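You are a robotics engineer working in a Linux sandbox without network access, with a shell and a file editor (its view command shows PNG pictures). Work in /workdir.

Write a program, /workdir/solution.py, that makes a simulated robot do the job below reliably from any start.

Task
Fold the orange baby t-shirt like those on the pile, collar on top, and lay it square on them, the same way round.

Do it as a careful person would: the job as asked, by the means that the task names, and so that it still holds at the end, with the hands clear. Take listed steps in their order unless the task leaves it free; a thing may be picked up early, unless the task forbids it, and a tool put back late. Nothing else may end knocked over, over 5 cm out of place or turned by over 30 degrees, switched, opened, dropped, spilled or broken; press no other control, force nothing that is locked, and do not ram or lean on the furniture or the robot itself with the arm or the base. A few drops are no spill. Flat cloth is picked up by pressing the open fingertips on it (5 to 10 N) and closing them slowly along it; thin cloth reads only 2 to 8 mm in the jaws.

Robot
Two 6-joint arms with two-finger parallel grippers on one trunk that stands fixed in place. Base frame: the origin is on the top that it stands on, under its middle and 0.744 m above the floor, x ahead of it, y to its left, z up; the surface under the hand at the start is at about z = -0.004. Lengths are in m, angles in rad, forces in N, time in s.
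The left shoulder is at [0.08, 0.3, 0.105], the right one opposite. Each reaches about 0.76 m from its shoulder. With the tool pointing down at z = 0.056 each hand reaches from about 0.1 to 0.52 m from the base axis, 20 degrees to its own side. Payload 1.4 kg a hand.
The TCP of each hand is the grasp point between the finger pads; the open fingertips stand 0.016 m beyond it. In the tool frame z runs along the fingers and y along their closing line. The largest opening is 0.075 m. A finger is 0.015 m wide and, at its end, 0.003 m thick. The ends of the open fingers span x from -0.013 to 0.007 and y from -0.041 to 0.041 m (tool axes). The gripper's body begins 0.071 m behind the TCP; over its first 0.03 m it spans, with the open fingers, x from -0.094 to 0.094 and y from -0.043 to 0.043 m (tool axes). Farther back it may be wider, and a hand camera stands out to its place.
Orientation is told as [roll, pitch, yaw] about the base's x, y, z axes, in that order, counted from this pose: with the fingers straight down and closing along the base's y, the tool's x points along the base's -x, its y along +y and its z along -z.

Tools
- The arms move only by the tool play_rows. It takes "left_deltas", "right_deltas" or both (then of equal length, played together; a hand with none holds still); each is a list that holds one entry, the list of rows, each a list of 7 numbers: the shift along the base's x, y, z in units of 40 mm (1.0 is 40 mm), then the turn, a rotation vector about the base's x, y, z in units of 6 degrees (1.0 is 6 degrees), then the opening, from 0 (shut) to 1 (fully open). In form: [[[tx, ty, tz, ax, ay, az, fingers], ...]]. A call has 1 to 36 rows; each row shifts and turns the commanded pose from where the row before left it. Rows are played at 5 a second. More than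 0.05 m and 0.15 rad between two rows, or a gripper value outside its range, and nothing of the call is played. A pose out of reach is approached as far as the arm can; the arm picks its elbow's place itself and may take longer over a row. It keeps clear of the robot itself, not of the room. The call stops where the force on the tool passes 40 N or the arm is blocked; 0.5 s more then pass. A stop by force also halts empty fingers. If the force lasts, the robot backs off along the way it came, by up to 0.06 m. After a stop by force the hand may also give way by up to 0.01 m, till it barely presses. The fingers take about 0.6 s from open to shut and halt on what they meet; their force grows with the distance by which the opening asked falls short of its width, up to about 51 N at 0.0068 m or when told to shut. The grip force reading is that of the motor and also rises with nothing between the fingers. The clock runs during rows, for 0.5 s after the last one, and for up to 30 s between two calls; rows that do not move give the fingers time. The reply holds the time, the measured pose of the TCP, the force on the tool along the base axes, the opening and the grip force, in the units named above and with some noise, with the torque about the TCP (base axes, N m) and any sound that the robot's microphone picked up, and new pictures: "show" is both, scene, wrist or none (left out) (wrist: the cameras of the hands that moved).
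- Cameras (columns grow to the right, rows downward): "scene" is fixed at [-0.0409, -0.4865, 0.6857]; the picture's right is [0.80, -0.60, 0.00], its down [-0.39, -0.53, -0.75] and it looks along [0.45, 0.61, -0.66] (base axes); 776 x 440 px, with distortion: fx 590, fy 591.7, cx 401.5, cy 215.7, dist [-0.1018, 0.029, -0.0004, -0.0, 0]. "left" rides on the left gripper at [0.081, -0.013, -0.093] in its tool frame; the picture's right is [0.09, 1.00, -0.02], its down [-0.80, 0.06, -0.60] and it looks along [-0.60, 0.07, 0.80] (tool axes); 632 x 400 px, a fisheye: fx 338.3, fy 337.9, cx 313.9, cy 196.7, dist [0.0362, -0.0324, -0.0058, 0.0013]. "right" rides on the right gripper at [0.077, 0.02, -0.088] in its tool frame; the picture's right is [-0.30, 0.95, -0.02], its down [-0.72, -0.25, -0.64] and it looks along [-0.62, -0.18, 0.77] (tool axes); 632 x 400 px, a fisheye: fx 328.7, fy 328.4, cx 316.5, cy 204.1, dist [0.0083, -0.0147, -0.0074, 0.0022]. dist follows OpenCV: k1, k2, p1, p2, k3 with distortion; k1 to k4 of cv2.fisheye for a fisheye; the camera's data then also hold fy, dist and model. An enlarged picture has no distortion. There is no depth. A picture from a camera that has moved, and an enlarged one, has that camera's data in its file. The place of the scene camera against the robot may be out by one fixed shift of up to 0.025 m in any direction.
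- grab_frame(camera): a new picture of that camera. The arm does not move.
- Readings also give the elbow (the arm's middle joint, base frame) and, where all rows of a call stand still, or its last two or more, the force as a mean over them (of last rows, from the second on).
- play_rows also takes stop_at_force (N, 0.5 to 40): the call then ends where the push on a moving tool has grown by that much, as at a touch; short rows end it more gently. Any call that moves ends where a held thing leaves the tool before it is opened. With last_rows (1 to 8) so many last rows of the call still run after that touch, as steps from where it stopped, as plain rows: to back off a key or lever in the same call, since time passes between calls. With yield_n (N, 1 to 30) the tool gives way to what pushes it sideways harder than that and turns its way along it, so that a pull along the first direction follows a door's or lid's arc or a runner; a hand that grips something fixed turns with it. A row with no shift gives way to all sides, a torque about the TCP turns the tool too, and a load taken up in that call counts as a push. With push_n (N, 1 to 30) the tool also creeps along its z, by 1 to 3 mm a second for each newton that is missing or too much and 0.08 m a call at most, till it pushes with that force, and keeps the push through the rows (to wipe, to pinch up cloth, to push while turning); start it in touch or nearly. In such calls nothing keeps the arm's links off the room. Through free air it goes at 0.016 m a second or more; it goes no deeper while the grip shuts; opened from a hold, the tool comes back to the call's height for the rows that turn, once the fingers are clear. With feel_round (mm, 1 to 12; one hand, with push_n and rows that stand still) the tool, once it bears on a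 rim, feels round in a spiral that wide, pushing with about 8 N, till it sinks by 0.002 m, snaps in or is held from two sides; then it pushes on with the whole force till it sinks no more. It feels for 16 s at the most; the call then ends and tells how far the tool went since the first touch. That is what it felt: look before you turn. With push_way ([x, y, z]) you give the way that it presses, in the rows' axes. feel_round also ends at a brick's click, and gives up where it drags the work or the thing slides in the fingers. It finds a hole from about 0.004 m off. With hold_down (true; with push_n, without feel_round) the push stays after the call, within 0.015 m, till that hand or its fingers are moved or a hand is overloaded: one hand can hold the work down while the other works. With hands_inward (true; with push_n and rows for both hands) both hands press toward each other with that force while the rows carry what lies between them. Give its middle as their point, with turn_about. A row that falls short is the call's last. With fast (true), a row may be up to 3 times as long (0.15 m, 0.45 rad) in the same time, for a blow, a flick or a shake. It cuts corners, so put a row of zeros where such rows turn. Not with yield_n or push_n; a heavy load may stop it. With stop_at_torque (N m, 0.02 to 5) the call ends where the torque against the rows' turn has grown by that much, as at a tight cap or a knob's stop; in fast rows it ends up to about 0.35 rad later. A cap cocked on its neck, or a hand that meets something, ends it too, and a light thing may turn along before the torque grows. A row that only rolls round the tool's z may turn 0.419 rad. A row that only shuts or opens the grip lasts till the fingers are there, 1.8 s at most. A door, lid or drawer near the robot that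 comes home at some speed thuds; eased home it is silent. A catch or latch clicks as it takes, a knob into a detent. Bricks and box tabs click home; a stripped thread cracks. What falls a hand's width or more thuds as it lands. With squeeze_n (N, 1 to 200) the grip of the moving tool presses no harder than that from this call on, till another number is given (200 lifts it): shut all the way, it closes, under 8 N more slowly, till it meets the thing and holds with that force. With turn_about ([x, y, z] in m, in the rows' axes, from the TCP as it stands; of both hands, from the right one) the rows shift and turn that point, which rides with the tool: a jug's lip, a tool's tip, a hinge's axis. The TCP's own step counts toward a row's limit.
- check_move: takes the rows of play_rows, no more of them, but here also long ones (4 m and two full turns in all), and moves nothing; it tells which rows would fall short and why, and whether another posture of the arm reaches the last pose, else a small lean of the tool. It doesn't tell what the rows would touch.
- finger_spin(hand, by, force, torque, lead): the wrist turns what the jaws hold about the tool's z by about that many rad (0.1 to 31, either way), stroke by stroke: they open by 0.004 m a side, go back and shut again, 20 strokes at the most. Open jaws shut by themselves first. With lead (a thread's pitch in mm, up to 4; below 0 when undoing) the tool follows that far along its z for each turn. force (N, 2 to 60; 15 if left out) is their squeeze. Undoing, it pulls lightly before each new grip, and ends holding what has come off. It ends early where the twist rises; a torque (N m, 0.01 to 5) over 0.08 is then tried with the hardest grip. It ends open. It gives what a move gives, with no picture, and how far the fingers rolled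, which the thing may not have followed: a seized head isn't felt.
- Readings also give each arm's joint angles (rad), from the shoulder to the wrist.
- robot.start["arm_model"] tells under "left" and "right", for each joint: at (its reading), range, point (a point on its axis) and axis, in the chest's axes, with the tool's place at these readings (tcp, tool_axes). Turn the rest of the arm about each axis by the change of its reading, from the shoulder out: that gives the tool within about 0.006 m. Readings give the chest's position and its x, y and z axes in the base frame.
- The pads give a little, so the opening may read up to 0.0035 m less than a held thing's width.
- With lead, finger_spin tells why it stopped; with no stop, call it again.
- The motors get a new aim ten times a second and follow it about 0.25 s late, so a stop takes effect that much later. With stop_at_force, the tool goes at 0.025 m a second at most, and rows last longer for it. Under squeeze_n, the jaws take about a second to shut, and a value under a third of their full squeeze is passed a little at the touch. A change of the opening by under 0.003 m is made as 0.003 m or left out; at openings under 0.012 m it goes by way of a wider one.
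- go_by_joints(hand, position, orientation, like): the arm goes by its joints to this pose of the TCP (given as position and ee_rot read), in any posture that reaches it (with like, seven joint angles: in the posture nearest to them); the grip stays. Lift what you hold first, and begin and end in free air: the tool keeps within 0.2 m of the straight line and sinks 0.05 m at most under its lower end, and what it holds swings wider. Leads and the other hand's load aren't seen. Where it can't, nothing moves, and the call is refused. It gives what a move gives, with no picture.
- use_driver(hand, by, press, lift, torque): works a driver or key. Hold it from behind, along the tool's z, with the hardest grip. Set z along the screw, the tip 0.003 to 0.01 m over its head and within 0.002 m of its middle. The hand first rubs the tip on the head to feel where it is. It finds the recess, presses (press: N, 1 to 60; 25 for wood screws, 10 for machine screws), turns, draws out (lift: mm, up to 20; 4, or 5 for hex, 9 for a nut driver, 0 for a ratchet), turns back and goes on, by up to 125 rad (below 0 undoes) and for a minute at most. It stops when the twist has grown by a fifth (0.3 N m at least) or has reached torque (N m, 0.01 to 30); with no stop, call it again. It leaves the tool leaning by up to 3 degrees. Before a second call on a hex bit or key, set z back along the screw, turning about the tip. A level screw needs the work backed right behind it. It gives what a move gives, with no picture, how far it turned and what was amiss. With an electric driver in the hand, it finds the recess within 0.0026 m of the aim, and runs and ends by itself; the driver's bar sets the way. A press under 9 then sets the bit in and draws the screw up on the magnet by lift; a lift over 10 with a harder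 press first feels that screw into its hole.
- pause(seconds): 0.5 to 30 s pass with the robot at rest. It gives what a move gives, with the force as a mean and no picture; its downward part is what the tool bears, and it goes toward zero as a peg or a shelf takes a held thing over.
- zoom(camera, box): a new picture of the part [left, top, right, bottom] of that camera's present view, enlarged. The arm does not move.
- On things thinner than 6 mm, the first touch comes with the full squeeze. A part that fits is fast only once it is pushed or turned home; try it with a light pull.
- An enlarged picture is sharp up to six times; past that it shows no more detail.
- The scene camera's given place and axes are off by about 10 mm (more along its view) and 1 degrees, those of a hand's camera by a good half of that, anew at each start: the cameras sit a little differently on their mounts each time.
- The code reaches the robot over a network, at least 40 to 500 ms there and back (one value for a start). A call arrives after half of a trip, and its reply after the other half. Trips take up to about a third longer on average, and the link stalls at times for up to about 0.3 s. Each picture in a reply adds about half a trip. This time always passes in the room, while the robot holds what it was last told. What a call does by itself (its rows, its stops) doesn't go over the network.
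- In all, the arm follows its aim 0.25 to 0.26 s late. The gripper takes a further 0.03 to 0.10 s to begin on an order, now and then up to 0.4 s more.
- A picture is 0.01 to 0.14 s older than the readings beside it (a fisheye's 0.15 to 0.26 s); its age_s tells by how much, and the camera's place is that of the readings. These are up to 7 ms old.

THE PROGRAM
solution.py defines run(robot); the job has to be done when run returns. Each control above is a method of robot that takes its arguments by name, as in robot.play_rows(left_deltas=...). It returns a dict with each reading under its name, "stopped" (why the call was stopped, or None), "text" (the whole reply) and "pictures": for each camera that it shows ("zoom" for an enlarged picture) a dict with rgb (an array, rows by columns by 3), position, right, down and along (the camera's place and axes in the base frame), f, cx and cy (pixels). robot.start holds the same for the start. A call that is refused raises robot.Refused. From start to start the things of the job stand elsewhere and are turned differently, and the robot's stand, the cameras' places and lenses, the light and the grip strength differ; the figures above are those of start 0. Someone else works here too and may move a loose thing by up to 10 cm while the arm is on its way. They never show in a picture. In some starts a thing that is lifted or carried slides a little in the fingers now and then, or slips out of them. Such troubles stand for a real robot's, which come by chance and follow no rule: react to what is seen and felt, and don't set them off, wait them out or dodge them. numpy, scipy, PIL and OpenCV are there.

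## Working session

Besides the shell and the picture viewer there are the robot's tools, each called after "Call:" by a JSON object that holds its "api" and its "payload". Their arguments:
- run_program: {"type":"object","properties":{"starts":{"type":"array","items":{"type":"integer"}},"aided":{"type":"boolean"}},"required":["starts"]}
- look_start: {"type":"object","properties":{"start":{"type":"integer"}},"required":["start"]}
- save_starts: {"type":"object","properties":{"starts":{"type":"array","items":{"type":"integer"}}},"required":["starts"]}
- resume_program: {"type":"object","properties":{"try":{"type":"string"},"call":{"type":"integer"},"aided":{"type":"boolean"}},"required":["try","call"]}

Start 0 reads:
time_s: 0.0
left_position: [0.3973, 0.2929, 0.1274]
left_ee_rot: [-0.014, 0.012, 0.005]
left_ft_force: [-0.7, -1.1, -1.1]
left_moment: [-0.03, 0.05, 0.01]
left_grip_width: 0.0749
left_grasp_force: 0.1
left_joint angles: [0.012, 0.443, 0.0, 1.274, 1.436, 1.557, 0.017]
left_elbow: [0.193, 0.2979, 0.3441]
right_position: [0.3963, -0.293, 0.1261]
right_ee_rot: [0.016, 0.023, -0.009]
right_ft_force: [-0.1, 0.3, 1.1]
right_moment: [0.01, 0.01, -0.01]
right_grip_width: 0.0749
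right_grasp_force: 0.1
right_joint angles: [0.01, 0.447, 0.0, 1.274, 1.442, 1.553, 0.017]
right_elbow: [0.194, -0.299, 0.3429]
chest position: [-0.0001, -0.0001, 0.1049]
chest axes: [[1.0, 0.0, 0.0], [0.0, 1.0, 0.0], [0.0, 0.0, 1.0]]
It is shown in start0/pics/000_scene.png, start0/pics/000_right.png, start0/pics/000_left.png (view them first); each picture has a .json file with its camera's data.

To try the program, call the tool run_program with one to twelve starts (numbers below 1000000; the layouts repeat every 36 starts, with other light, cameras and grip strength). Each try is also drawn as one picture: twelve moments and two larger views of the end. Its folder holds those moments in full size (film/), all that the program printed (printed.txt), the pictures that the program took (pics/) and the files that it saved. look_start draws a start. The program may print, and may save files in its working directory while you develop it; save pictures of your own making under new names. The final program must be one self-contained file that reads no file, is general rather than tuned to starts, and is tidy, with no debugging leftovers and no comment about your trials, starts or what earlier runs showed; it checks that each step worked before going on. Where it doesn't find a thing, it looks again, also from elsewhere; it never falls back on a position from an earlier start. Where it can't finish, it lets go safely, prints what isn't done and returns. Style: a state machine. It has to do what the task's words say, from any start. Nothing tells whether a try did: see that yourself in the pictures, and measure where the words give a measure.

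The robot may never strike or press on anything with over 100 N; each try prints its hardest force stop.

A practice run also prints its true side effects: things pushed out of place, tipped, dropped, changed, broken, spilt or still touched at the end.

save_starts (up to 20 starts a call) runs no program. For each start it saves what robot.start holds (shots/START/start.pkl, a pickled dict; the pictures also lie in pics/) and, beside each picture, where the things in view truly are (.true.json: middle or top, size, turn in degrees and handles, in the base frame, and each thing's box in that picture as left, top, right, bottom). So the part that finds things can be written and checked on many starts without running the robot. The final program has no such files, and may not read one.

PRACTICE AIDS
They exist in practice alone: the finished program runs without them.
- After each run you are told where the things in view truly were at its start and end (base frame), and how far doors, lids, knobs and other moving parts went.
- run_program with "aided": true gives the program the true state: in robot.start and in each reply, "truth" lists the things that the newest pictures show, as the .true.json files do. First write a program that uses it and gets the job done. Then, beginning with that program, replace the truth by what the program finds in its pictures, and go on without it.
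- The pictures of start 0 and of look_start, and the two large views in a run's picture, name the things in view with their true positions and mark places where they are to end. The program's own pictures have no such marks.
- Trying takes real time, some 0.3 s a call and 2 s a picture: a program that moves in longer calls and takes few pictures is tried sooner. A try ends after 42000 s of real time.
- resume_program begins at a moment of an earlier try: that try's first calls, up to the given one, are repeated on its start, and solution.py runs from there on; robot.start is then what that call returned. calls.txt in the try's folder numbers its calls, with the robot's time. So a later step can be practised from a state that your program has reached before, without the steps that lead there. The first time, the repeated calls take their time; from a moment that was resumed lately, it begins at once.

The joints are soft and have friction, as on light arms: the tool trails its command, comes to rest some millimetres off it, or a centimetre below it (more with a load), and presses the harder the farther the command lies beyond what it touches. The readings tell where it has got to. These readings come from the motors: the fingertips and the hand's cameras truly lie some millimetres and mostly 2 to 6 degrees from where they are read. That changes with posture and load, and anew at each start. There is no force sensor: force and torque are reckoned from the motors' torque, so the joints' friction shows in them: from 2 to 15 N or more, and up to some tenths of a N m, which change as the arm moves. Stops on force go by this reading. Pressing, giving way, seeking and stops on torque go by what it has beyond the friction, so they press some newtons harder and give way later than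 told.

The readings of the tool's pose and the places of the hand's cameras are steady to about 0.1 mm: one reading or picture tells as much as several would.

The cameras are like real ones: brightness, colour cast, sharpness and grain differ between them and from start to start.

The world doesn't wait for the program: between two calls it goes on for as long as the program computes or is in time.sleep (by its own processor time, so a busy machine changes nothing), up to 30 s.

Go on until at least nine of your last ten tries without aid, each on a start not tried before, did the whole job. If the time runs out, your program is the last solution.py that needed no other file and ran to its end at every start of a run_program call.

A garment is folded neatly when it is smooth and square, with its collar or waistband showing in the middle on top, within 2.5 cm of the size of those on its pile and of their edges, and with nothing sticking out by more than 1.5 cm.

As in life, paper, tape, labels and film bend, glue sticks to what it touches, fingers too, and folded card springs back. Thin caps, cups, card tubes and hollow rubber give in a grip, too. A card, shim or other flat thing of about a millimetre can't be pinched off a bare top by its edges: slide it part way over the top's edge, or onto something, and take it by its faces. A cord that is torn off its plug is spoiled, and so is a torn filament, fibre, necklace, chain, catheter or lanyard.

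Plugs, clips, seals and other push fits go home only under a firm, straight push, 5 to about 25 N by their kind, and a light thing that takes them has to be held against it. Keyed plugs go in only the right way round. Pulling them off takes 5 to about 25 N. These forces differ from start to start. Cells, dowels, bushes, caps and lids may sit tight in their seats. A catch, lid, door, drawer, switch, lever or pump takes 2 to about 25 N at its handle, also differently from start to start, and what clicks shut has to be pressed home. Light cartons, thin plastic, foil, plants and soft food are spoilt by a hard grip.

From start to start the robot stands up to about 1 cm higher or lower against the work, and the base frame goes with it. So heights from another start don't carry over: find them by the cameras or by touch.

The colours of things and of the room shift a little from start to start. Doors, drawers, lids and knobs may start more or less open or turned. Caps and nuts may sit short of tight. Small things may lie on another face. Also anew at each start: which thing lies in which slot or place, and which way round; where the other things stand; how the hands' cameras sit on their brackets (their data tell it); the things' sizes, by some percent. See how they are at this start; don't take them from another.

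```bash
cd /workdir; ls -laR . | head -50; cat start0/pics/*.json; nproc; free -g; python3 -V; python3 -c "import cv2, scipy, numpy; print(cv2.__version__, scipy.__version__, numpy.__version__)"
```

```text
.:
total 16
drwxr-xr-x  4 agent agent 4096 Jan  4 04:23 .
drwxr-xr-x 22 root  root  4096 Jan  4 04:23 ..
drwxr-xr-x  2 agent agent 4096 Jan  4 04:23 pics
drwxr-xr-x  3 agent agent 4096 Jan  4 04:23 start0

./pics:
total 8
drwxr-xr-x 2 agent agent 4096 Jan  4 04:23 .
drwxr-xr-x 4 agent agent 4096 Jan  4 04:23 ..

./start0:
total 12
drwxr-xr-x 3 agent agent 4096 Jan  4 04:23 .
drwxr-xr-x 4 agent agent 4096 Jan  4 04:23 ..
drwxr-xr-x 2 agent agent 4096 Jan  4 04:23 pics

./start0/pics:
total 1172
drwxr-xr-x 2 agent agent   4096 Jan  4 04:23 .
drwxr-xr-x 3 agent agent   4096 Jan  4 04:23 ..
-rw-r--r-- 1 agent agent    275 Jan  1  1970 000_left.json
-rw-r--r-- 1 agent agent 363878 Jan  1  1970 000_left.png
-rw-r--r-- 1 agent agent    277 Jan  1  1970 000_right.json
-rw-r--r-- 1 agent agent 332140 Jan  1  1970 000_right.png
-rw-r--r-- 1 agent agent    276 Jan  1  1970 000_scene.json
-rw-r--r-- 1 agent agent 477666 Jan  1  1970 000_scene.png
{"position": [0.3174, 0.2805, 0.2216], "right": [-0.0936, 0.9955, 0.0091], "down": [0.8045, 0.0702, 0.5899], "along": [0.5866, 0.0625, -0.8074], "f": 338.3, "cx": 313.9, "cy": 196.7, "fy": 337.9, "dist": [0.0362, -0.0324, -0.0058, 0.0013], "model": "fisheye", "age_s": 0.185}{"position": [0.3216, -0.2734, 0.2153], "right": [0.3132, 0.9492, 0.0321], "down": [0.7366, -0.2641, 0.6226], "along": [0.5995, -0.1714, -0.7819], "f": 328.7, "cx": 316.5, "cy": 204.1, "fy": 328.4, "dist": [0.0083, -0.0147, -0.0074, 0.0022], "model": "fisheye", "age_s": 0.167}{"position": [-0.0409, -0.4865, 0.6857], "right": [0.8036, -0.5951, 0.0], "down": [-0.3913,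 -0.5285, -0.7534], "along": [0.4483, 0.6054, -0.6576], "f": 590.0, "cx": 401.5, "cy": 215.7, "fy": 591.7, "dist": [-0.1018, 0.029, -0.0004, -0.0, 0], "model": "radial", "age_s": 0.086}2
               total        used        free      shared  buff/cache   available
Mem:               3           0           3           0           0           3
Swap:              0           0           0
Python 3.13.15
4.12.0 1.16.1 2.3.5
```

View /workdir/start0/pics/000_scene.png

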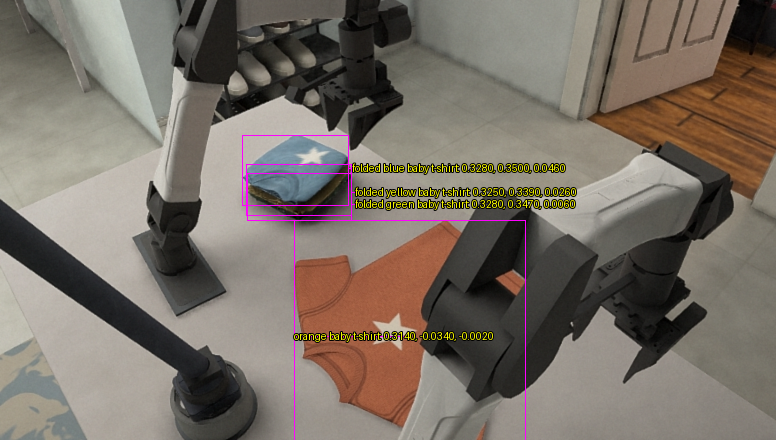

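View /workdir/start0/pics/000_left.png

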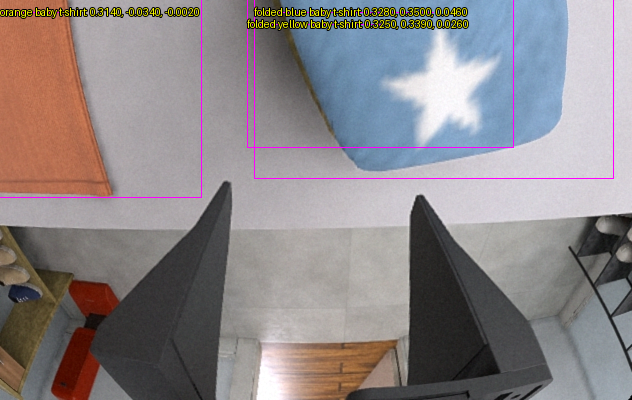

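View /workdir/start0/pics/000_right.png

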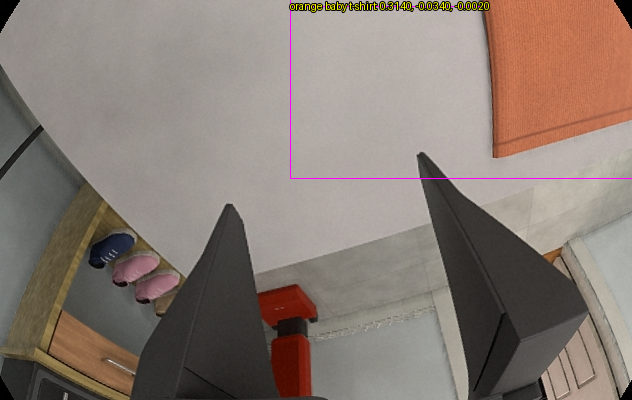

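Call:
{"api": "save_starts", "payload": {"starts": [0,1,2,3,4,5,6,7,8,9,10,11,12,13,14,15,16,17]}}

```text
shots/0: start.pkl, pics/000_scene.true.json, pics/000_right.true.json, pics/000_left.true.json
shots/1: start.pkl, pics/000_scene.true.json, pics/000_right.true.json, pics/000_left.true.json
shots/2: start.pkl, pics/000_scene.true.json, pics/000_right.true.json, pics/000_left.true.json
shots/3: start.pkl, pics/000_scene.true.json, pics/000_right.true.json, pics/000_left.true.json
shots/4: start.pkl, pics/000_scene.true.json, pics/000_right.true.json, pics/000_left.true.json
shots/5: start.pkl, pics/000_scene.true.json, pics/000_right.true.json, pics/000_left.true.json
shots/6: start.pkl, pics/000_scene.true.json, pics/000_right.true.json, pics/000_left.true.json
shots/7: start.pkl, pics/000_scene.true.json, pics/000_right.true.json, pics/000_left.true.json
shots/8: start.pkl, pics/000_scene.true.json, pics/000_right.true.json, pics/000_left.true.json
shots/9: start.pkl, pics/000_scene.true.json, pics/000_right.true.json, pics/000_left.true.json
shots/10: start.pkl, pics/000_scene.true.json, pics/000_right.true.json, pics/000_left.true.json
shots/11: start.pkl, pics/000_scene.true.json, pics/000_right.true.json, pics/000_left.true.json
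shots/12: start.pkl, pics/000_scene.true.json, pics/000_right.true.json, pics/000_left.true.json
shots/13: start.pkl, pics/000_scene.true.json, pics/000_right.true.json, pics/000_left.true.json
shots/14: start.pkl, pics/000_scene.true.json, pics/000_right.true.json, pics/000_left.true.json
shots/15: start.pkl, pics/000_scene.true.json, pics/000_right.true.json, pics/000_left.true.json
shots/16: start.pkl, pics/000_scene.true.json, pics/000_right.true.json, pics/000_left.true.json
shots/17: start.pkl, pics/000_scene.true.json, pics/000_right.true.json, pics/000_left.true.json
```

Call:
{"api": "look_start", "payload": {"start": 1}}

```text
time_s: 0.0
left_position: [0.3976, 0.2925, 0.1127]
left_ee_rot: [-0.018, 0.011, 0.003]
left_ft_force: [0.1, -0.1, 1.0]
left_moment: [-0.01, 0.01, -0.02]
left_grip_width: 0.075
left_grasp_force: 0.1
left_joint angles: [0.012, 0.438, 0.0, 1.34, 1.374, 1.553, 0.016]
left_elbow: [0.1922, 0.2981, 0.344]
right_position: [0.3986, -0.2934, 0.1207]
right_ee_rot: [0.014, 0.019, -0.005]
right_ft_force: [-0.4, -0.7, -0.2]
right_moment: [-0.01, -0.02, -0.02]
right_grip_width: 0.075
right_grasp_force: 0.1
right_joint angles: [0.01, 0.452, 0.0, 1.288, 1.419, 1.557, 0.016]
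right_elbow: [0.1959, -0.2989, 0.3419]
chest position: [-0.0, -0.0, 0.105]
chest axes: [[1.0, 0.0, 0.0], [0.0, 1.0, 0.0], [0.0, 0.0, 1.0]]
pictures: runs/002_start1/pics/000_scene.png, runs/002_start1/pics/000_right.png, runs/002_start1/pics/000_left.png
```

Call:
{"api": "save_starts", "payload": {"starts": [18,19,20,21,22,23,24,25,26,27,28,29,30,31,32,33,34,35]}}

```text
shots/18: start.pkl, pics/000_scene.true.json, pics/000_right.true.json, pics/000_left.true.json
shots/19: start.pkl, pics/000_scene.true.json, pics/000_right.true.json, pics/000_left.true.json
shots/20: start.pkl, pics/000_scene.true.json, pics/000_right.true.json, pics/000_left.true.json
shots/21: start.pkl, pics/000_scene.true.json, pics/000_right.true.json, pics/000_left.true.json
shots/22: start.pkl, pics/000_scene.true.json, pics/000_right.true.json, pics/000_left.true.json
shots/23: start.pkl, pics/000_scene.true.json, pics/000_right.true.json, pics/000_left.true.json
shots/24: start.pkl, pics/000_scene.true.json, pics/000_right.true.json, pics/000_left.true.json
shots/25: start.pkl, pics/000_scene.true.json, pics/000_right.true.json, pics/000_left.true.json
shots/26: start.pkl, pics/000_scene.true.json, pics/000_right.true.json, pics/000_left.true.json
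shots/27: start.pkl, pics/000_scene.true.json, pics/000_right.true.json, pics/000_left.true.json
shots/28: start.pkl, pics/000_scene.true.json, pics/000_right.true.json, pics/000_left.true.json
shots/29: start.pkl, pics/000_scene.true.json, pics/000_right.true.json, pics/000_left.true.json
shots/30: start.pkl, pics/000_scene.true.json, pics/000_right.true.json, pics/000_left.true.json
shots/31: start.pkl, pics/000_scene.true.json, pics/000_right.true.json, pics/000_left.true.json
shots/32: start.pkl, pics/000_scene.true.json, pics/000_right.true.json, pics/000_left.true.json
shots/33: start.pkl, pics/000_scene.true.json, pics/000_right.true.json, pics/000_left.true.json
shots/34: start.pkl, pics/000_scene.true.json, pics/000_right.true.json, pics/000_left.true.json
shots/35: start.pkl, pics/000_scene.true.json, pics/000_right.true.json, pics/000_left.true.json
```

```bash
cd /workdir; ls -R shots/0; cat shots/0/pics/000_scene.true.json; echo; python3 -c "
import pickle
d=pickle.load(open('shots/0/start.pkl','rb'))
for k,v in d.items():
    if k=='pictures':
        for c,p in v.items():
            print(c,{kk:(vv if kk!='rgb' else vv.shape) for kk,vv in p.items()})
    else: print(k,repr(v))
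"
```

```text
shots/0:
pics
start.pkl

shots/0/pics:
000_left.json
000_left.png
000_left.true.json
000_right.json
000_right.png
000_right.true.json
000_scene.json
000_scene.png
000_scene.true.json
{"time_s": 0.0, "things": [{"name": "orange baby t-shirt", "centre": [0.314, -0.034, -0.002], "corners": [[0.235, -0.247, -0.001], [0.501, -0.161, -0.002], [0.489, 0.108, 0.0], [0.217, 0.171, -0.001]], "top_z": 0.005, "own_corners": [[0.501, -0.161, -0.002], [0.489, 0.108, 0.0], [0.217, 0.171, -0.001], [0.235, -0.247, -0.001]], "lies_open": 1.0, "neck": [0.153, -0.041, -0.002], "box": [294, 220, 525, 451]}, {"name": "folded blue baby t-shirt", "centre": [0.328, 0.35, 0.046], "size": [0.163, 0.178, 0.02], "yaw": 108.0, "tilt": 0, "foot_top_z": [0.036, 0.056], "box": [242, 135, 348, 205]}, {"name": "folded yellow baby t-shirt", "centre": [0.325, 0.339, 0.026], "size": [0.163, 0.178, 0.02], "yaw": 109.0, "tilt": 0, "foot_top_z": [0.014, 0.037], "box": [246, 164, 351, 215]}, {"name": "folded green baby t-shirt", "centre": [0.328, 0.347, 0.006], "size": [0.163, 0.178, 0.02], "yaw": 107.0, "tilt": 0, "foot_top_z": [-0.006, 0.017], "box": [247, 173, 351, 220]}]}
stopped None
text 'time_s: 0.0\nleft_position: [0.3973, 0.2929, 0.1274]\nleft_ee_rot: [-0.014, 0.012, 0.005]\nleft_ft_force: [-0.7, -1.1, -1.1]\nleft_moment: [-0.03, 0.05, 0.01]\nleft_grip_width: 0.0749\nleft_grasp_force: 0.1\nleft_joint angles: [0.012, 0.443, 0.0, 1.274, 1.436, 1.557, 0.017]\nleft_elbow: [0.193, 0.2979, 0.3441]\nright_position: [0.3963, -0.293, 0.1261]\nright_ee_rot: [0.016, 0.023, -0.009]\nright_ft_force: [-0.1, 0.3, 1.1]\nright_moment: [0.01, 0.01, -0.01]\nright_grip_width: 0.0749\nright_grasp_force: 0.1\nright_joint angles: [0.01, 0.447, 0.0, 1.274, 1.442, 1.553, 0.017]\nright_elbow: [0.194, -0.299, 0.3429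]\nchest position: [-0.0001, -0.0001, 0.1049]\nchest axes: [[1.0, 0.0, 0.0], [0.0, 1.0, 0.0], [0.0, 0.0, 1.0]]'
time_s 0.0
left_position [0.3973, 0.2929, 0.1274]
left_ee_rot [-0.014, 0.012, 0.005]
left_ft_force [-0.7, -1.1, -1.1]
left_moment [-0.03, 0.05, 0.01]
left_grip_width 0.0749
left_grasp_force 0.1
left_joint angles [0.012, 0.443, 0.0, 1.274, 1.436, 1.557, 0.017]
left_elbow [0.193, 0.2979, 0.3441]
right_position [0.3963, -0.293, 0.1261]
right_ee_rot [0.016, 0.023, -0.009]
right_ft_force [-0.1, 0.3, 1.1]
right_moment [0.01, 0.01, -0.01]
right_grip_width 0.0749
right_grasp_force 0.1
right_joint angles [0.01, 0.447, 0.0, 1.274, 1.442, 1.553, 0.017]
right_elbow [0.194, -0.299, 0.3429]
chest position [-0.0001, -0.0001, 0.1049]
chest axes [[1.0, 0.0, 0.0], [0.0, 1.0, 0.0], [0.0, 0.0, 1.0]]
scene {'position': array([-0.0409, -0.4865,  0.6857]), 'right': array([ 0.8036, -0.5951,  0.    ]), 'down': array([-0.3913, -0.5285, -0.7534]), 'along': array([ 0.4483,  0.6054, -0.6576]), 'f': 590.0, 'cx': 401.5, 'cy': 215.7, 'fy': 591.7, 'dist': array([-0.1018,  0.029 , -0.0004, -0.    ,  0.    ]), 'model': 'radial', 'age_s': 0.086, 'rgb': (440, 776, 3)}
right {'position': array([ 0.3216, -0.2734,  0.2153]), 'right': array([0.3132, 0.9492, 0.0321]), 'down': array([ 0.7366, -0.2641,  0.6226]), 'along': array([ 0.5995, -0.1714, -0.7819]), 'f': 328.7, 'cx': 316.5, 'cy': 204.1, 'fy': 328.4, 'dist': array([ 0.0083, -0.0147, -0.0074,  0.0022]), 'model': 'fisheye', 'age_s': 0.167, 'rgb': (400, 632, 3)}
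left {'position': array([0.3174, 0.2805, 0.2216]), 'right': array([-0.0936,  0.9955,  0.0091]), 'down': array([0.8045, 0.0702, 0.5899]), 'along': array([ 0.5866,  0.0625, -0.8074]), 'f': 338.3, 'cx': 313.9, 'cy': 196.7, 'fy': 337.9, 'dist': array([ 0.0362, -0.0324, -0.0058,  0.0013]), 'model': 'fisheye', 'age_s': 0.185, 'rgb': (400, 632, 3)}
arm_model {'left': {'at': [0.01204, 0.44314, 0.0, 1.27461, 1.43641, 1.55666, 0.01676], 'range': [[-2.58309, 3.01942], [-1.53589, 2.05949], [0.0, 0.0], [0.03491, 3.05433], [-1.53589, 1.53589], [0.03491, 3.10669], [-2.05949, 2.05949]], 'point': [[0.06, 0.3, -0.0409], [0.08, 0.2997, 0.0], [0.08, 0.2997, 0.0], [0.1932, 0.2984, 0.2385], [0.4443, 0.2953, 0.262], [0.4829, 0.2949, 0.1875], [0.443, 0.2949, 0.1527]], 'axis': [[0.0, 0.0, -1.0], [0.0121, 0.9999, 0.0], [0.0, 0.0, 0.0], [0.0121, 0.9999, 0.0], [0.0121, 0.9999, 0.0], [0.9999, -0.0121, -0.0125], [0.0127, 0.014, 0.9998]], 'slides': [False, False, False, False, False, False, False], 'tcp': [0.3973, 0.2928, 0.0223], 'tool_axes': [[-0.9999, -0.0046, 0.0127], [-0.0048, 0.9999, -0.0139], [-0.0127, -0.014, -0.9998]]}, 'right': {'at': [0.00977, 0.44768, 0.0, 1.27479, 1.44112, 1.55387, 0.01815], 'range': [[-2.58309, 3.01942], [-1.53589, 2.05949], [0.0, 0.0], [0.03491, 3.05433], [-1.53589, 1.53589], [0.03491, 3.10669], [-2.05949, 2.05949]], 'point': [[0.06, -0.3, -0.0409], [0.08, -0.2998, 0.0], [0.08, -0.2998, 0.0], [0.1943, -0.2987, 0.238], [0.4455, -0.2962, 0.2603], [0.4834, -0.2958, 0.1855], [0.4431, -0.2956, 0.1511]], 'axis': [[0.0, 0.0, 1.0], [-0.0098, 1.0, 0.0], [0.0, 0.0, 0.0], [-0.0098, 1.0, 0.0], [-0.0098, 1.0, 0.0], [-0.9997, -0.0098, 0.0219], [-0.0221, 0.0166, -0.9996]], 'slides': [False, False, False, False, False, False, False], 'tcp': [0.3962, -0.2931, 0.0211], 'tool_axes': [[-0.9997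, 0.0083, 0.0222], [0.0087, 0.9998, 0.0164], [-0.0221, 0.0166, -0.9996]]}}
```

```bash
cd /workdir; mkdir -p dev; cat > dev/sheet.py <<'E'
import pickle, numpy as np, cv2, json
ims=[]
for s in range(36):
    d=pickle.load(open(f'shots/{s}/start.pkl','rb'))
    im=d['pictures']['scene']['rgb'][:,:,::-1].copy()
    im=cv2.resize(im,None,fx=.6,fy=.6,interpolation=cv2.INTER_AREA)
    cv2.putText(im,str(s),(5,25),0,0.9,(0,255,255),2)
    ims.append(im)
    T=json.load(open(f'shots/{s}/pics/000_scene.true.json'))['things']
    o=[t for t in T if 'orange' in t['name']][0]
    c=np.array(o['own_corners']); hem=(c[0]+c[1])/2; n=np.array(o['neck']); v=hem-n
    print(s,'c',o['centre'],'ang %.0f L %.3f hemW %.3f span %.3f'%(np.degrees(np.arctan2(v[1],v[0])),np.hypot(*v[:2]),np.linalg.norm(c[0]-c[1]),np.linalg.norm(c[2]-c[3])),'neck',o['neck'])
    for t in T:
        if t is not o: print('     ',t['name'],t['centre'],t.get('size'),t.get('yaw'),t.get('foot_top_z'))
for k in range(3):
    cv2.imwrite(f'dev/sheet{k}.png',np.vstack([np.hstack(ims[k*12+r*3:k*12+r*3+3]) for r in range(4)]))
E
python3 dev/sheet.py
```

```text
0 c [0.314, -0.034, -0.002] ang 2 L 0.342 hemW 0.269 span 0.418 neck [0.153, -0.041, -0.002]
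      folded blue baby t-shirt [0.328, 0.35, 0.046] [0.163, 0.178, 0.02] 108.0 [0.036, 0.056]
      folded yellow baby t-shirt [0.325, 0.339, 0.026] [0.163, 0.178, 0.02] 109.0 [0.014, 0.037]
      folded green baby t-shirt [0.328, 0.347, 0.006] [0.163, 0.178, 0.02] 107.0 [-0.006, 0.017]
1 c [0.322, 0.052, -0.004] ang -11 L 0.343 hemW 0.269 span 0.418 neck [0.164, 0.082, -0.005]
      folded blue baby t-shirt [0.359, 0.402, 0.044] [0.163, 0.178, 0.02] 67.0 [0.034, 0.054]
      folded yellow baby t-shirt [0.355, 0.406, 0.024] [0.163, 0.178, 0.02] 68.0 [0.012, 0.035]
      folded green baby t-shirt [0.362, 0.408, 0.004] [0.163, 0.178, 0.02] 66.0 [-0.008, 0.015]
2 c [0.316, 0.09, -0.007] ang 2 L 0.343 hemW 0.270 span 0.418 neck [0.155, 0.086, -0.007]
      folded blue baby t-shirt [0.418, 0.556, 0.041] [0.163, 0.178, 0.02] 107.0 [0.031, 0.051]
      folded yellow baby t-shirt [0.416, 0.545, 0.021] [0.163, 0.178, 0.02] 108.0 [0.009, 0.033]
      folded green baby t-shirt [0.419, 0.553, 0.001] [0.163, 0.178, 0.02] 105.0 [-0.011, 0.013]
3 c [0.278, 0.133, -0.006] ang 14 L 0.343 hemW 0.269 span 0.418 neck [0.121, 0.095, -0.007]
      folded blue baby t-shirt [0.287, 0.48, 0.042] [0.163, 0.178, 0.02] 79.0 [0.032, 0.052]
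      folded yellow baby t-shirt [0.283, 0.485, 0.022] [0.163, 0.178, 0.02] 81.0 [0.01, 0.033]
      folded green baby t-shirt [0.29, 0.49, 0.001] [0.163, 0.178, 0.02] 78.0 [-0.01, 0.013]
4 c [0.348, -0.004, -0.006] ang -2 L 0.343 hemW 0.269 span 0.418 neck [0.187, 0.001, -0.006]
      folded blue baby t-shirt [0.397, 0.419, 0.042] [0.163, 0.178, 0.02] 105.0 [0.032, 0.052]
      folded yellow baby t-shirt [0.394, 0.409, 0.022] [0.163, 0.178, 0.02] 106.0 [0.01, 0.034]
      folded green baby t-shirt [0.398, 0.416, 0.002] [0.163, 0.178, 0.02] 104.0 [-0.01, 0.014]
5 c [0.323, 0.02, -0.003] ang 0 L 0.343 hemW 0.269 span 0.418 neck [0.162, 0.019, -0.003]
      folded blue baby t-shirt [0.248, 0.405, 0.045] [0.163, 0.178, 0.02] 122.0 [0.035, 0.055]
      folded yellow baby t-shirt [0.248, 0.399, 0.025] [0.163, 0.178, 0.02] 123.0 [0.013, 0.037]
      folded green baby t-shirt [0.25, 0.406, 0.005] [0.163, 0.178, 0.02] 120.0 [-0.007, 0.017]
6 c [0.347, 0.028, -0.004] ang -6 L 0.342 hemW 0.269 span 0.417 neck [0.187, 0.045, -0.005]
      folded blue baby t-shirt [0.393, 0.396, 0.044] [0.163, 0.178, 0.02] 78.0 [0.034, 0.054]
      folded yellow baby t-shirt [0.389, 0.401, 0.024] [0.163, 0.178, 0.02] 79.0 [0.012, 0.035]
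      folded green baby t-shirt [0.396, 0.406, 0.004] [0.163, 0.178, 0.02] 76.0 [-0.008, 0.015]
7 c [0.278, -0.045, 0.002] ang 2 L 0.343 hemW 0.269 span 0.418 neck [0.117, -0.051, 0.001]
      folded blue baby t-shirt [0.312, 0.329, 0.049] [0.163, 0.178, 0.02] 128.0 [0.039, 0.06]
      folded yellow baby t-shirt [0.313, 0.325, 0.029] [0.163, 0.178, 0.02] 129.0 [0.018, 0.041]
8 c [0.369, 0.131, -0.004] ang -10 L 0.343 hemW 0.269 span 0.418 neck [0.211, 0.16, -0.005]
      folded blue baby t-shirt [0.473, 0.439, 0.044] [0.163, 0.178, 0.02] 88.0 [0.034, 0.054]
      folded yellow baby t-shirt [0.467, 0.433, 0.023] [0.163, 0.178, 0.02] 90.0 [0.012, 0.035]
      folded green baby t-shirt [0.473, 0.441, 0.003] [0.163, 0.178, 0.02] 87.0 [-0.008, 0.015]
9 c [0.359, 0.115, 0.0] ang -9 L 0.343 hemW 0.269 span 0.417 neck [0.2, 0.141, -0.001]
      folded blue baby t-shirt [0.33, 0.476, 0.047] [0.163, 0.178, 0.02] 122.0 [0.037, 0.057]
      folded yellow baby t-shirt [0.33, 0.472, 0.027] [0.163, 0.178, 0.02] 123.0 [0.016, 0.039]
      folded green baby t-shirt [0.332, 0.478, 0.007] [0.163, 0.178, 0.02] 120.0 [-0.005, 0.019]
10 c [0.322, 0.086, -0.008] ang -0 L 0.343 hemW 0.269 span 0.418 neck [0.161, 0.087, -0.008]
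      folded blue baby t-shirt [0.473, 0.412, 0.04] [0.163, 0.178, 0.02] 48.0 [0.03, 0.05]
      folded yellow baby t-shirt [0.469, 0.411, 0.02] [0.163, 0.178, 0.02] 50.0 [0.008, 0.032]
      folded green baby t-shirt [0.477, 0.41, 0.0] [0.163, 0.178, 0.02] 47.0 [-0.012, 0.012]
11 c [0.373, 0.111, -0.004] ang -1 L 0.343 hemW 0.269 span 0.418 neck [0.212, 0.114, -0.005]
      folded blue baby t-shirt [0.328, 0.557, 0.043] [0.163, 0.178, 0.02] 51.0 [0.033, 0.053]
      folded yellow baby t-shirt [0.324, 0.555, 0.023] [0.163, 0.178, 0.02] 52.0 [0.012, 0.035]
      folded green baby t-shirt [0.332, 0.555, 0.003] [0.163, 0.178, 0.02] 49.0 [-0.009, 0.015]
12 c [0.292, -0.086, -0.007] ang 2 L 0.343 hemW 0.269 span 0.417 neck [0.131, -0.093, -0.008]
      folded blue baby t-shirt [0.269, 0.312, 0.041] [0.163, 0.178, 0.02] 64.0 [0.031, 0.051]
13 c [0.252, 0.06, -0.006] ang 2 L 0.342 hemW 0.269 span 0.418 neck [0.092, 0.055, -0.007]
      folded blue baby t-shirt [0.355, 0.361, 0.041] [0.163, 0.178, 0.02] 111.0 [0.031, 0.052]
      folded yellow baby t-shirt [0.353, 0.354, 0.021] [0.163, 0.178, 0.02] 112.0 [0.01, 0.033]
      folded green baby t-shirt [0.356, 0.36, 0.001] [0.163, 0.178, 0.02] 109.0 [-0.01, 0.013]
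14 c [0.248, 0.08, -0.006] ang -11 L 0.343 hemW 0.269 span 0.418 neck [0.09, 0.112, -0.006]
      folded blue baby t-shirt [0.266, 0.434, 0.042] [0.163, 0.178, 0.02] 81.0 [0.032, 0.052]
      folded yellow baby t-shirt [0.262, 0.432, 0.022] [0.163, 0.178, 0.02] 82.0 [0.01, 0.034]
      folded green baby t-shirt [0.269, 0.439, 0.002] [0.163, 0.178, 0.02] 80.0 [-0.01, 0.014]
15 c [0.321, 0.013, -0.001] ang 27 L 0.343 hemW 0.269 span 0.418 neck [0.177, -0.059, -0.001]
      folded blue baby t-shirt [0.257, 0.374, 0.047] [0.163, 0.178, 0.02] 61.0 [0.037, 0.057]
      folded yellow baby t-shirt [0.253, 0.373, 0.027] [0.163, 0.178, 0.02] 62.0 [0.015, 0.039]
      folded green baby t-shirt [0.261, 0.374, 0.007] [0.163, 0.178, 0.02] 59.0 [-0.005, 0.019]
16 c [0.243, 0.023, -0.002] ang -20 L 0.343 hemW 0.269 span 0.418 neck [0.092, 0.077, -0.003]
      folded blue baby t-shirt [0.258, 0.385, 0.046] [0.163, 0.178, 0.02] 50.0 [0.036, 0.056]
      folded yellow baby t-shirt [0.254, 0.383, 0.026] [0.163, 0.178, 0.02] 51.0 [0.014, 0.037]
      folded green baby t-shirt [0.262, 0.383, 0.006] [0.163, 0.178, 0.02] 48.0 [-0.006, 0.017]
17 c [0.353, 0.083, -0.006] ang -2 L 0.343 hemW 0.269 span 0.418 neck [0.192, 0.088, -0.007]
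      folded blue baby t-shirt [0.381, 0.434, 0.042] [0.163, 0.178, 0.02] 83.0 [0.032, 0.052]
      folded yellow baby t-shirt [0.377, 0.432, 0.022] [0.163, 0.178, 0.02] 84.0 [0.01, 0.033]
      folded green baby t-shirt [0.383, 0.439, 0.002] [0.163, 0.178, 0.02] 82.0 [-0.01, 0.013]
18 c [0.266, 0.055, 0.0] ang -9 L 0.343 hemW 0.269 span 0.418 neck [0.107, 0.08, 0.0]
      folded blue baby t-shirt [0.204, 0.494, 0.048] [0.163, 0.178, 0.02] 57.0 [0.038, 0.058]
      folded yellow baby t-shirt [0.201, 0.492, 0.028] [0.163, 0.178, 0.02] 58.0 [0.016, 0.039]
      folded green baby t-shirt [0.209, 0.493, 0.008] [0.163, 0.178, 0.02] 56.0 [-0.004, 0.019]
19 c [0.302, 0.106, -0.004] ang 5 L 0.343 hemW 0.269 span 0.419 neck [0.142, 0.092, -0.004]
      folded blue baby t-shirt [0.353, 0.526, 0.044] [0.163, 0.178, 0.02] 70.0 [0.034, 0.054]
      folded yellow baby t-shirt [0.35, 0.531, 0.024] [0.163, 0.178, 0.02] 72.0 [0.012, 0.035]
      folded green baby t-shirt [0.357, 0.535, 0.004] [0.163, 0.178, 0.02] 69.0 [-0.008, 0.015]
20 c [0.323, -0.058, -0.008] ang 8 L 0.343 hemW 0.270 span 0.418 neck [0.163, -0.081, -0.008]
      folded blue baby t-shirt [0.281, 0.366, 0.04] [0.163, 0.178, 0.02] 119.0 [0.03, 0.05]
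      folded yellow baby t-shirt [0.282, 0.363, 0.02] [0.163, 0.178, 0.02] 120.0 [0.008, 0.032]
21 c [0.286, 0.005, -0.002] ang -20 L 0.343 hemW 0.270 span 0.418 neck [0.135, 0.06, -0.002]
      folded blue baby t-shirt [0.246, 0.398, 0.046] [0.163, 0.178, 0.02] 108.0 [0.036, 0.056]
      folded yellow baby t-shirt [0.244, 0.388, 0.026] [0.163, 0.178, 0.02] 110.0 [0.014, 0.037]
      folded green baby t-shirt [0.247, 0.396, 0.006] [0.163, 0.178, 0.02] 107.0 [-0.006, 0.017]
22 c [0.255, -0.032, -0.002] ang 15 L 0.343 hemW 0.270 span 0.419 neck [0.1, -0.073, -0.003]
      folded blue baby t-shirt [0.238, 0.324, 0.045] [0.163, 0.178, 0.02] 77.0 [0.035, 0.056]
      folded yellow baby t-shirt [0.234, 0.329, 0.025] [0.163, 0.178, 0.02] 78.0 [0.014, 0.037]
      folded green baby t-shirt [0.241, 0.334, 0.005] [0.163, 0.178, 0.02] 75.0 [-0.006, 0.017]
23 c [0.258, 0.063, 0.002] ang -9 L 0.342 hemW 0.269 span 0.418 neck [0.099, 0.087, 0.001]
      folded blue baby t-shirt [0.303, 0.398, 0.05] [0.163, 0.178, 0.02] 86.0 [0.04, 0.06]
      folded yellow baby t-shirt [0.296, 0.392, 0.03] [0.163, 0.178, 0.02] 87.0 [0.018, 0.041]
      folded green baby t-shirt [0.303, 0.399, 0.01] [0.163, 0.178, 0.02] 85.0 [-0.002, 0.021]
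24 c [0.258, 0.062, -0.001] ang -26 L 0.343 hemW 0.269 span 0.419 neck [0.113, 0.134, -0.002]
      folded blue baby t-shirt [0.559, 0.287, 0.047] [0.163, 0.178, 0.02] 16.0 [0.037, 0.057]
      folded yellow baby t-shirt [0.555, 0.288, 0.027] [0.163, 0.178, 0.02] 17.0 [0.015, 0.038]
      folded green baby t-shirt [0.562, 0.283, 0.007] [0.163, 0.178, 0.02] 15.0 [-0.005, 0.018]
25 c [0.316, 0.02, -0.006] ang -18 L 0.343 hemW 0.268 span 0.418 neck [0.164, 0.071, -0.007]
      folded blue baby t-shirt [0.365, 0.418, 0.042] [0.163, 0.178, 0.02] 90.0 [0.032, 0.052]
      folded yellow baby t-shirt [0.359, 0.409, 0.022] [0.163, 0.178, 0.02] 91.0 [0.01, 0.033]
26 c [0.306, 0.033, -0.002] ang 18 L 0.343 hemW 0.269 span 0.417 neck [0.153, -0.016, -0.002]
      folded blue baby t-shirt [0.251, 0.464, 0.046] [0.163, 0.178, 0.02] 82.0 [0.036, 0.056]
      folded yellow baby t-shirt [0.246, 0.469, 0.026] [0.163, 0.178, 0.02] 83.0 [0.014, 0.037]
      folded green baby t-shirt [0.253, 0.474, 0.006] [0.163, 0.178, 0.02] 81.0 [-0.006, 0.017]
27 c [0.366, 0.113, 0.0] ang 16 L 0.343 hemW 0.269 span 0.418 neck [0.211, 0.068, 0.0]
      folded blue baby t-shirt [0.331, 0.44, 0.048] [0.163, 0.178, 0.02] 102.0 [0.038, 0.058]
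      folded yellow baby t-shirt [0.327, 0.43, 0.028] [0.163, 0.178, 0.02] 104.0 [0.016, 0.04]
      folded green baby t-shirt [0.331, 0.439, 0.008] [0.163, 0.178, 0.02] 101.0 [-0.004, 0.02]
28 c [0.268, -0.005, -0.001] ang 13 L 0.343 hemW 0.268 span 0.418 neck [0.111, -0.04, -0.001]
      folded blue baby t-shirt [0.404, 0.412, 0.047] [0.163, 0.178, 0.02] 125.0 [0.037, 0.057]
      folded yellow baby t-shirt [0.405, 0.409, 0.027] [0.163, 0.178, 0.02] 126.0 [0.015, 0.039]
      folded green baby t-shirt [0.406, 0.417, 0.007] [0.163, 0.178, 0.02] 123.0 [-0.005, 0.019]
29 c [0.357, 0.122, -0.003] ang 0 L 0.343 hemW 0.270 span 0.418 neck [0.196, 0.122, -0.004]
      folded blue baby t-shirt [0.44, 0.491, 0.044] [0.163, 0.178, 0.02] 116.0 [0.034, 0.054]
      folded yellow baby t-shirt [0.439, 0.483, 0.024] [0.163, 0.178, 0.02] 117.0 [0.013, 0.036]
      folded green baby t-shirt [0.441, 0.489, 0.004] [0.163, 0.178, 0.02] 114.0 [-0.008, 0.016]
30 c [0.291, 0.085, -0.006] ang 0 L 0.343 hemW 0.269 span 0.418 neck [0.13, 0.084, -0.007]
      folded blue baby t-shirt [0.303, 0.522, 0.042] [0.163, 0.178, 0.02] 116.0 [0.032, 0.052]
      folded yellow baby t-shirt [0.303, 0.516, 0.022] [0.163, 0.178, 0.02] 117.0 [0.01, 0.033]
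      folded green baby t-shirt [0.305, 0.523, 0.002] [0.163, 0.178, 0.02] 115.0 [-0.01, 0.013]
31 c [0.284, 0.16, 0.001] ang 2 L 0.343 hemW 0.269 span 0.418 neck [0.124, 0.155, 0.0]
      folded blue baby t-shirt [0.289, 0.557, 0.049] [0.163, 0.178, 0.02] 72.0 [0.039, 0.059]
      folded yellow baby t-shirt [0.284, 0.56, 0.029] [0.163, 0.178, 0.02] 73.0 [0.017, 0.04]
      folded green baby t-shirt [0.292, 0.563, 0.009] [0.163, 0.178, 0.02] 70.0 [-0.003, 0.02]
32 c [0.296, 0.015, -0.006] ang -6 L 0.343 hemW 0.269 span 0.418 neck [0.136, 0.033, -0.006]
      folded blue baby t-shirt [0.339, 0.296, 0.042] [0.163, 0.178, 0.02] 82.0 [0.032, 0.052]
33 c [0.387, 0.106, -0.003] ang 10 L 0.343 hemW 0.269 span 0.418 neck [0.228, 0.078, -0.003]
      folded blue baby t-shirt [0.392, 0.454, 0.045] [0.163, 0.178, 0.02] 73.0 [0.035, 0.055]
      folded yellow baby t-shirt [0.387, 0.459, 0.025] [0.163, 0.178, 0.02] 74.0 [0.013, 0.036]
      folded green baby t-shirt [0.395, 0.462, 0.005] [0.163, 0.178, 0.02] 71.0 [-0.007, 0.016]
34 c [0.332, -0.011, -0.001] ang 6 L 0.343 hemW 0.270 span 0.418 neck [0.172, -0.029, -0.001]
      folded blue baby t-shirt [0.32, 0.349, 0.047] [0.163, 0.178, 0.02] 110.0 [0.037, 0.057]
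      folded yellow baby t-shirt [0.318, 0.339, 0.027] [0.163, 0.178, 0.02] 111.0 [0.015, 0.039]
      folded green baby t-shirt [0.321, 0.347, 0.007] [0.163, 0.178, 0.02] 109.0 [-0.005, 0.019]
35 c [0.265, 0.006, 0.001] ang -6 L 0.343 hemW 0.269 span 0.418 neck [0.105, 0.021, 0.001]
      folded blue baby t-shirt [0.301, 0.403, 0.049] [0.163, 0.178, 0.02] 95.0 [0.039, 0.059]
      folded yellow baby t-shirt [0.296, 0.393, 0.029] [0.163, 0.178, 0.02] 96.0 [0.017, 0.041]
      folded green baby t-shirt [0.301, 0.4, 0.009] [0.163, 0.178, 0.02] 94.0 [-0.003, 0.021]
```

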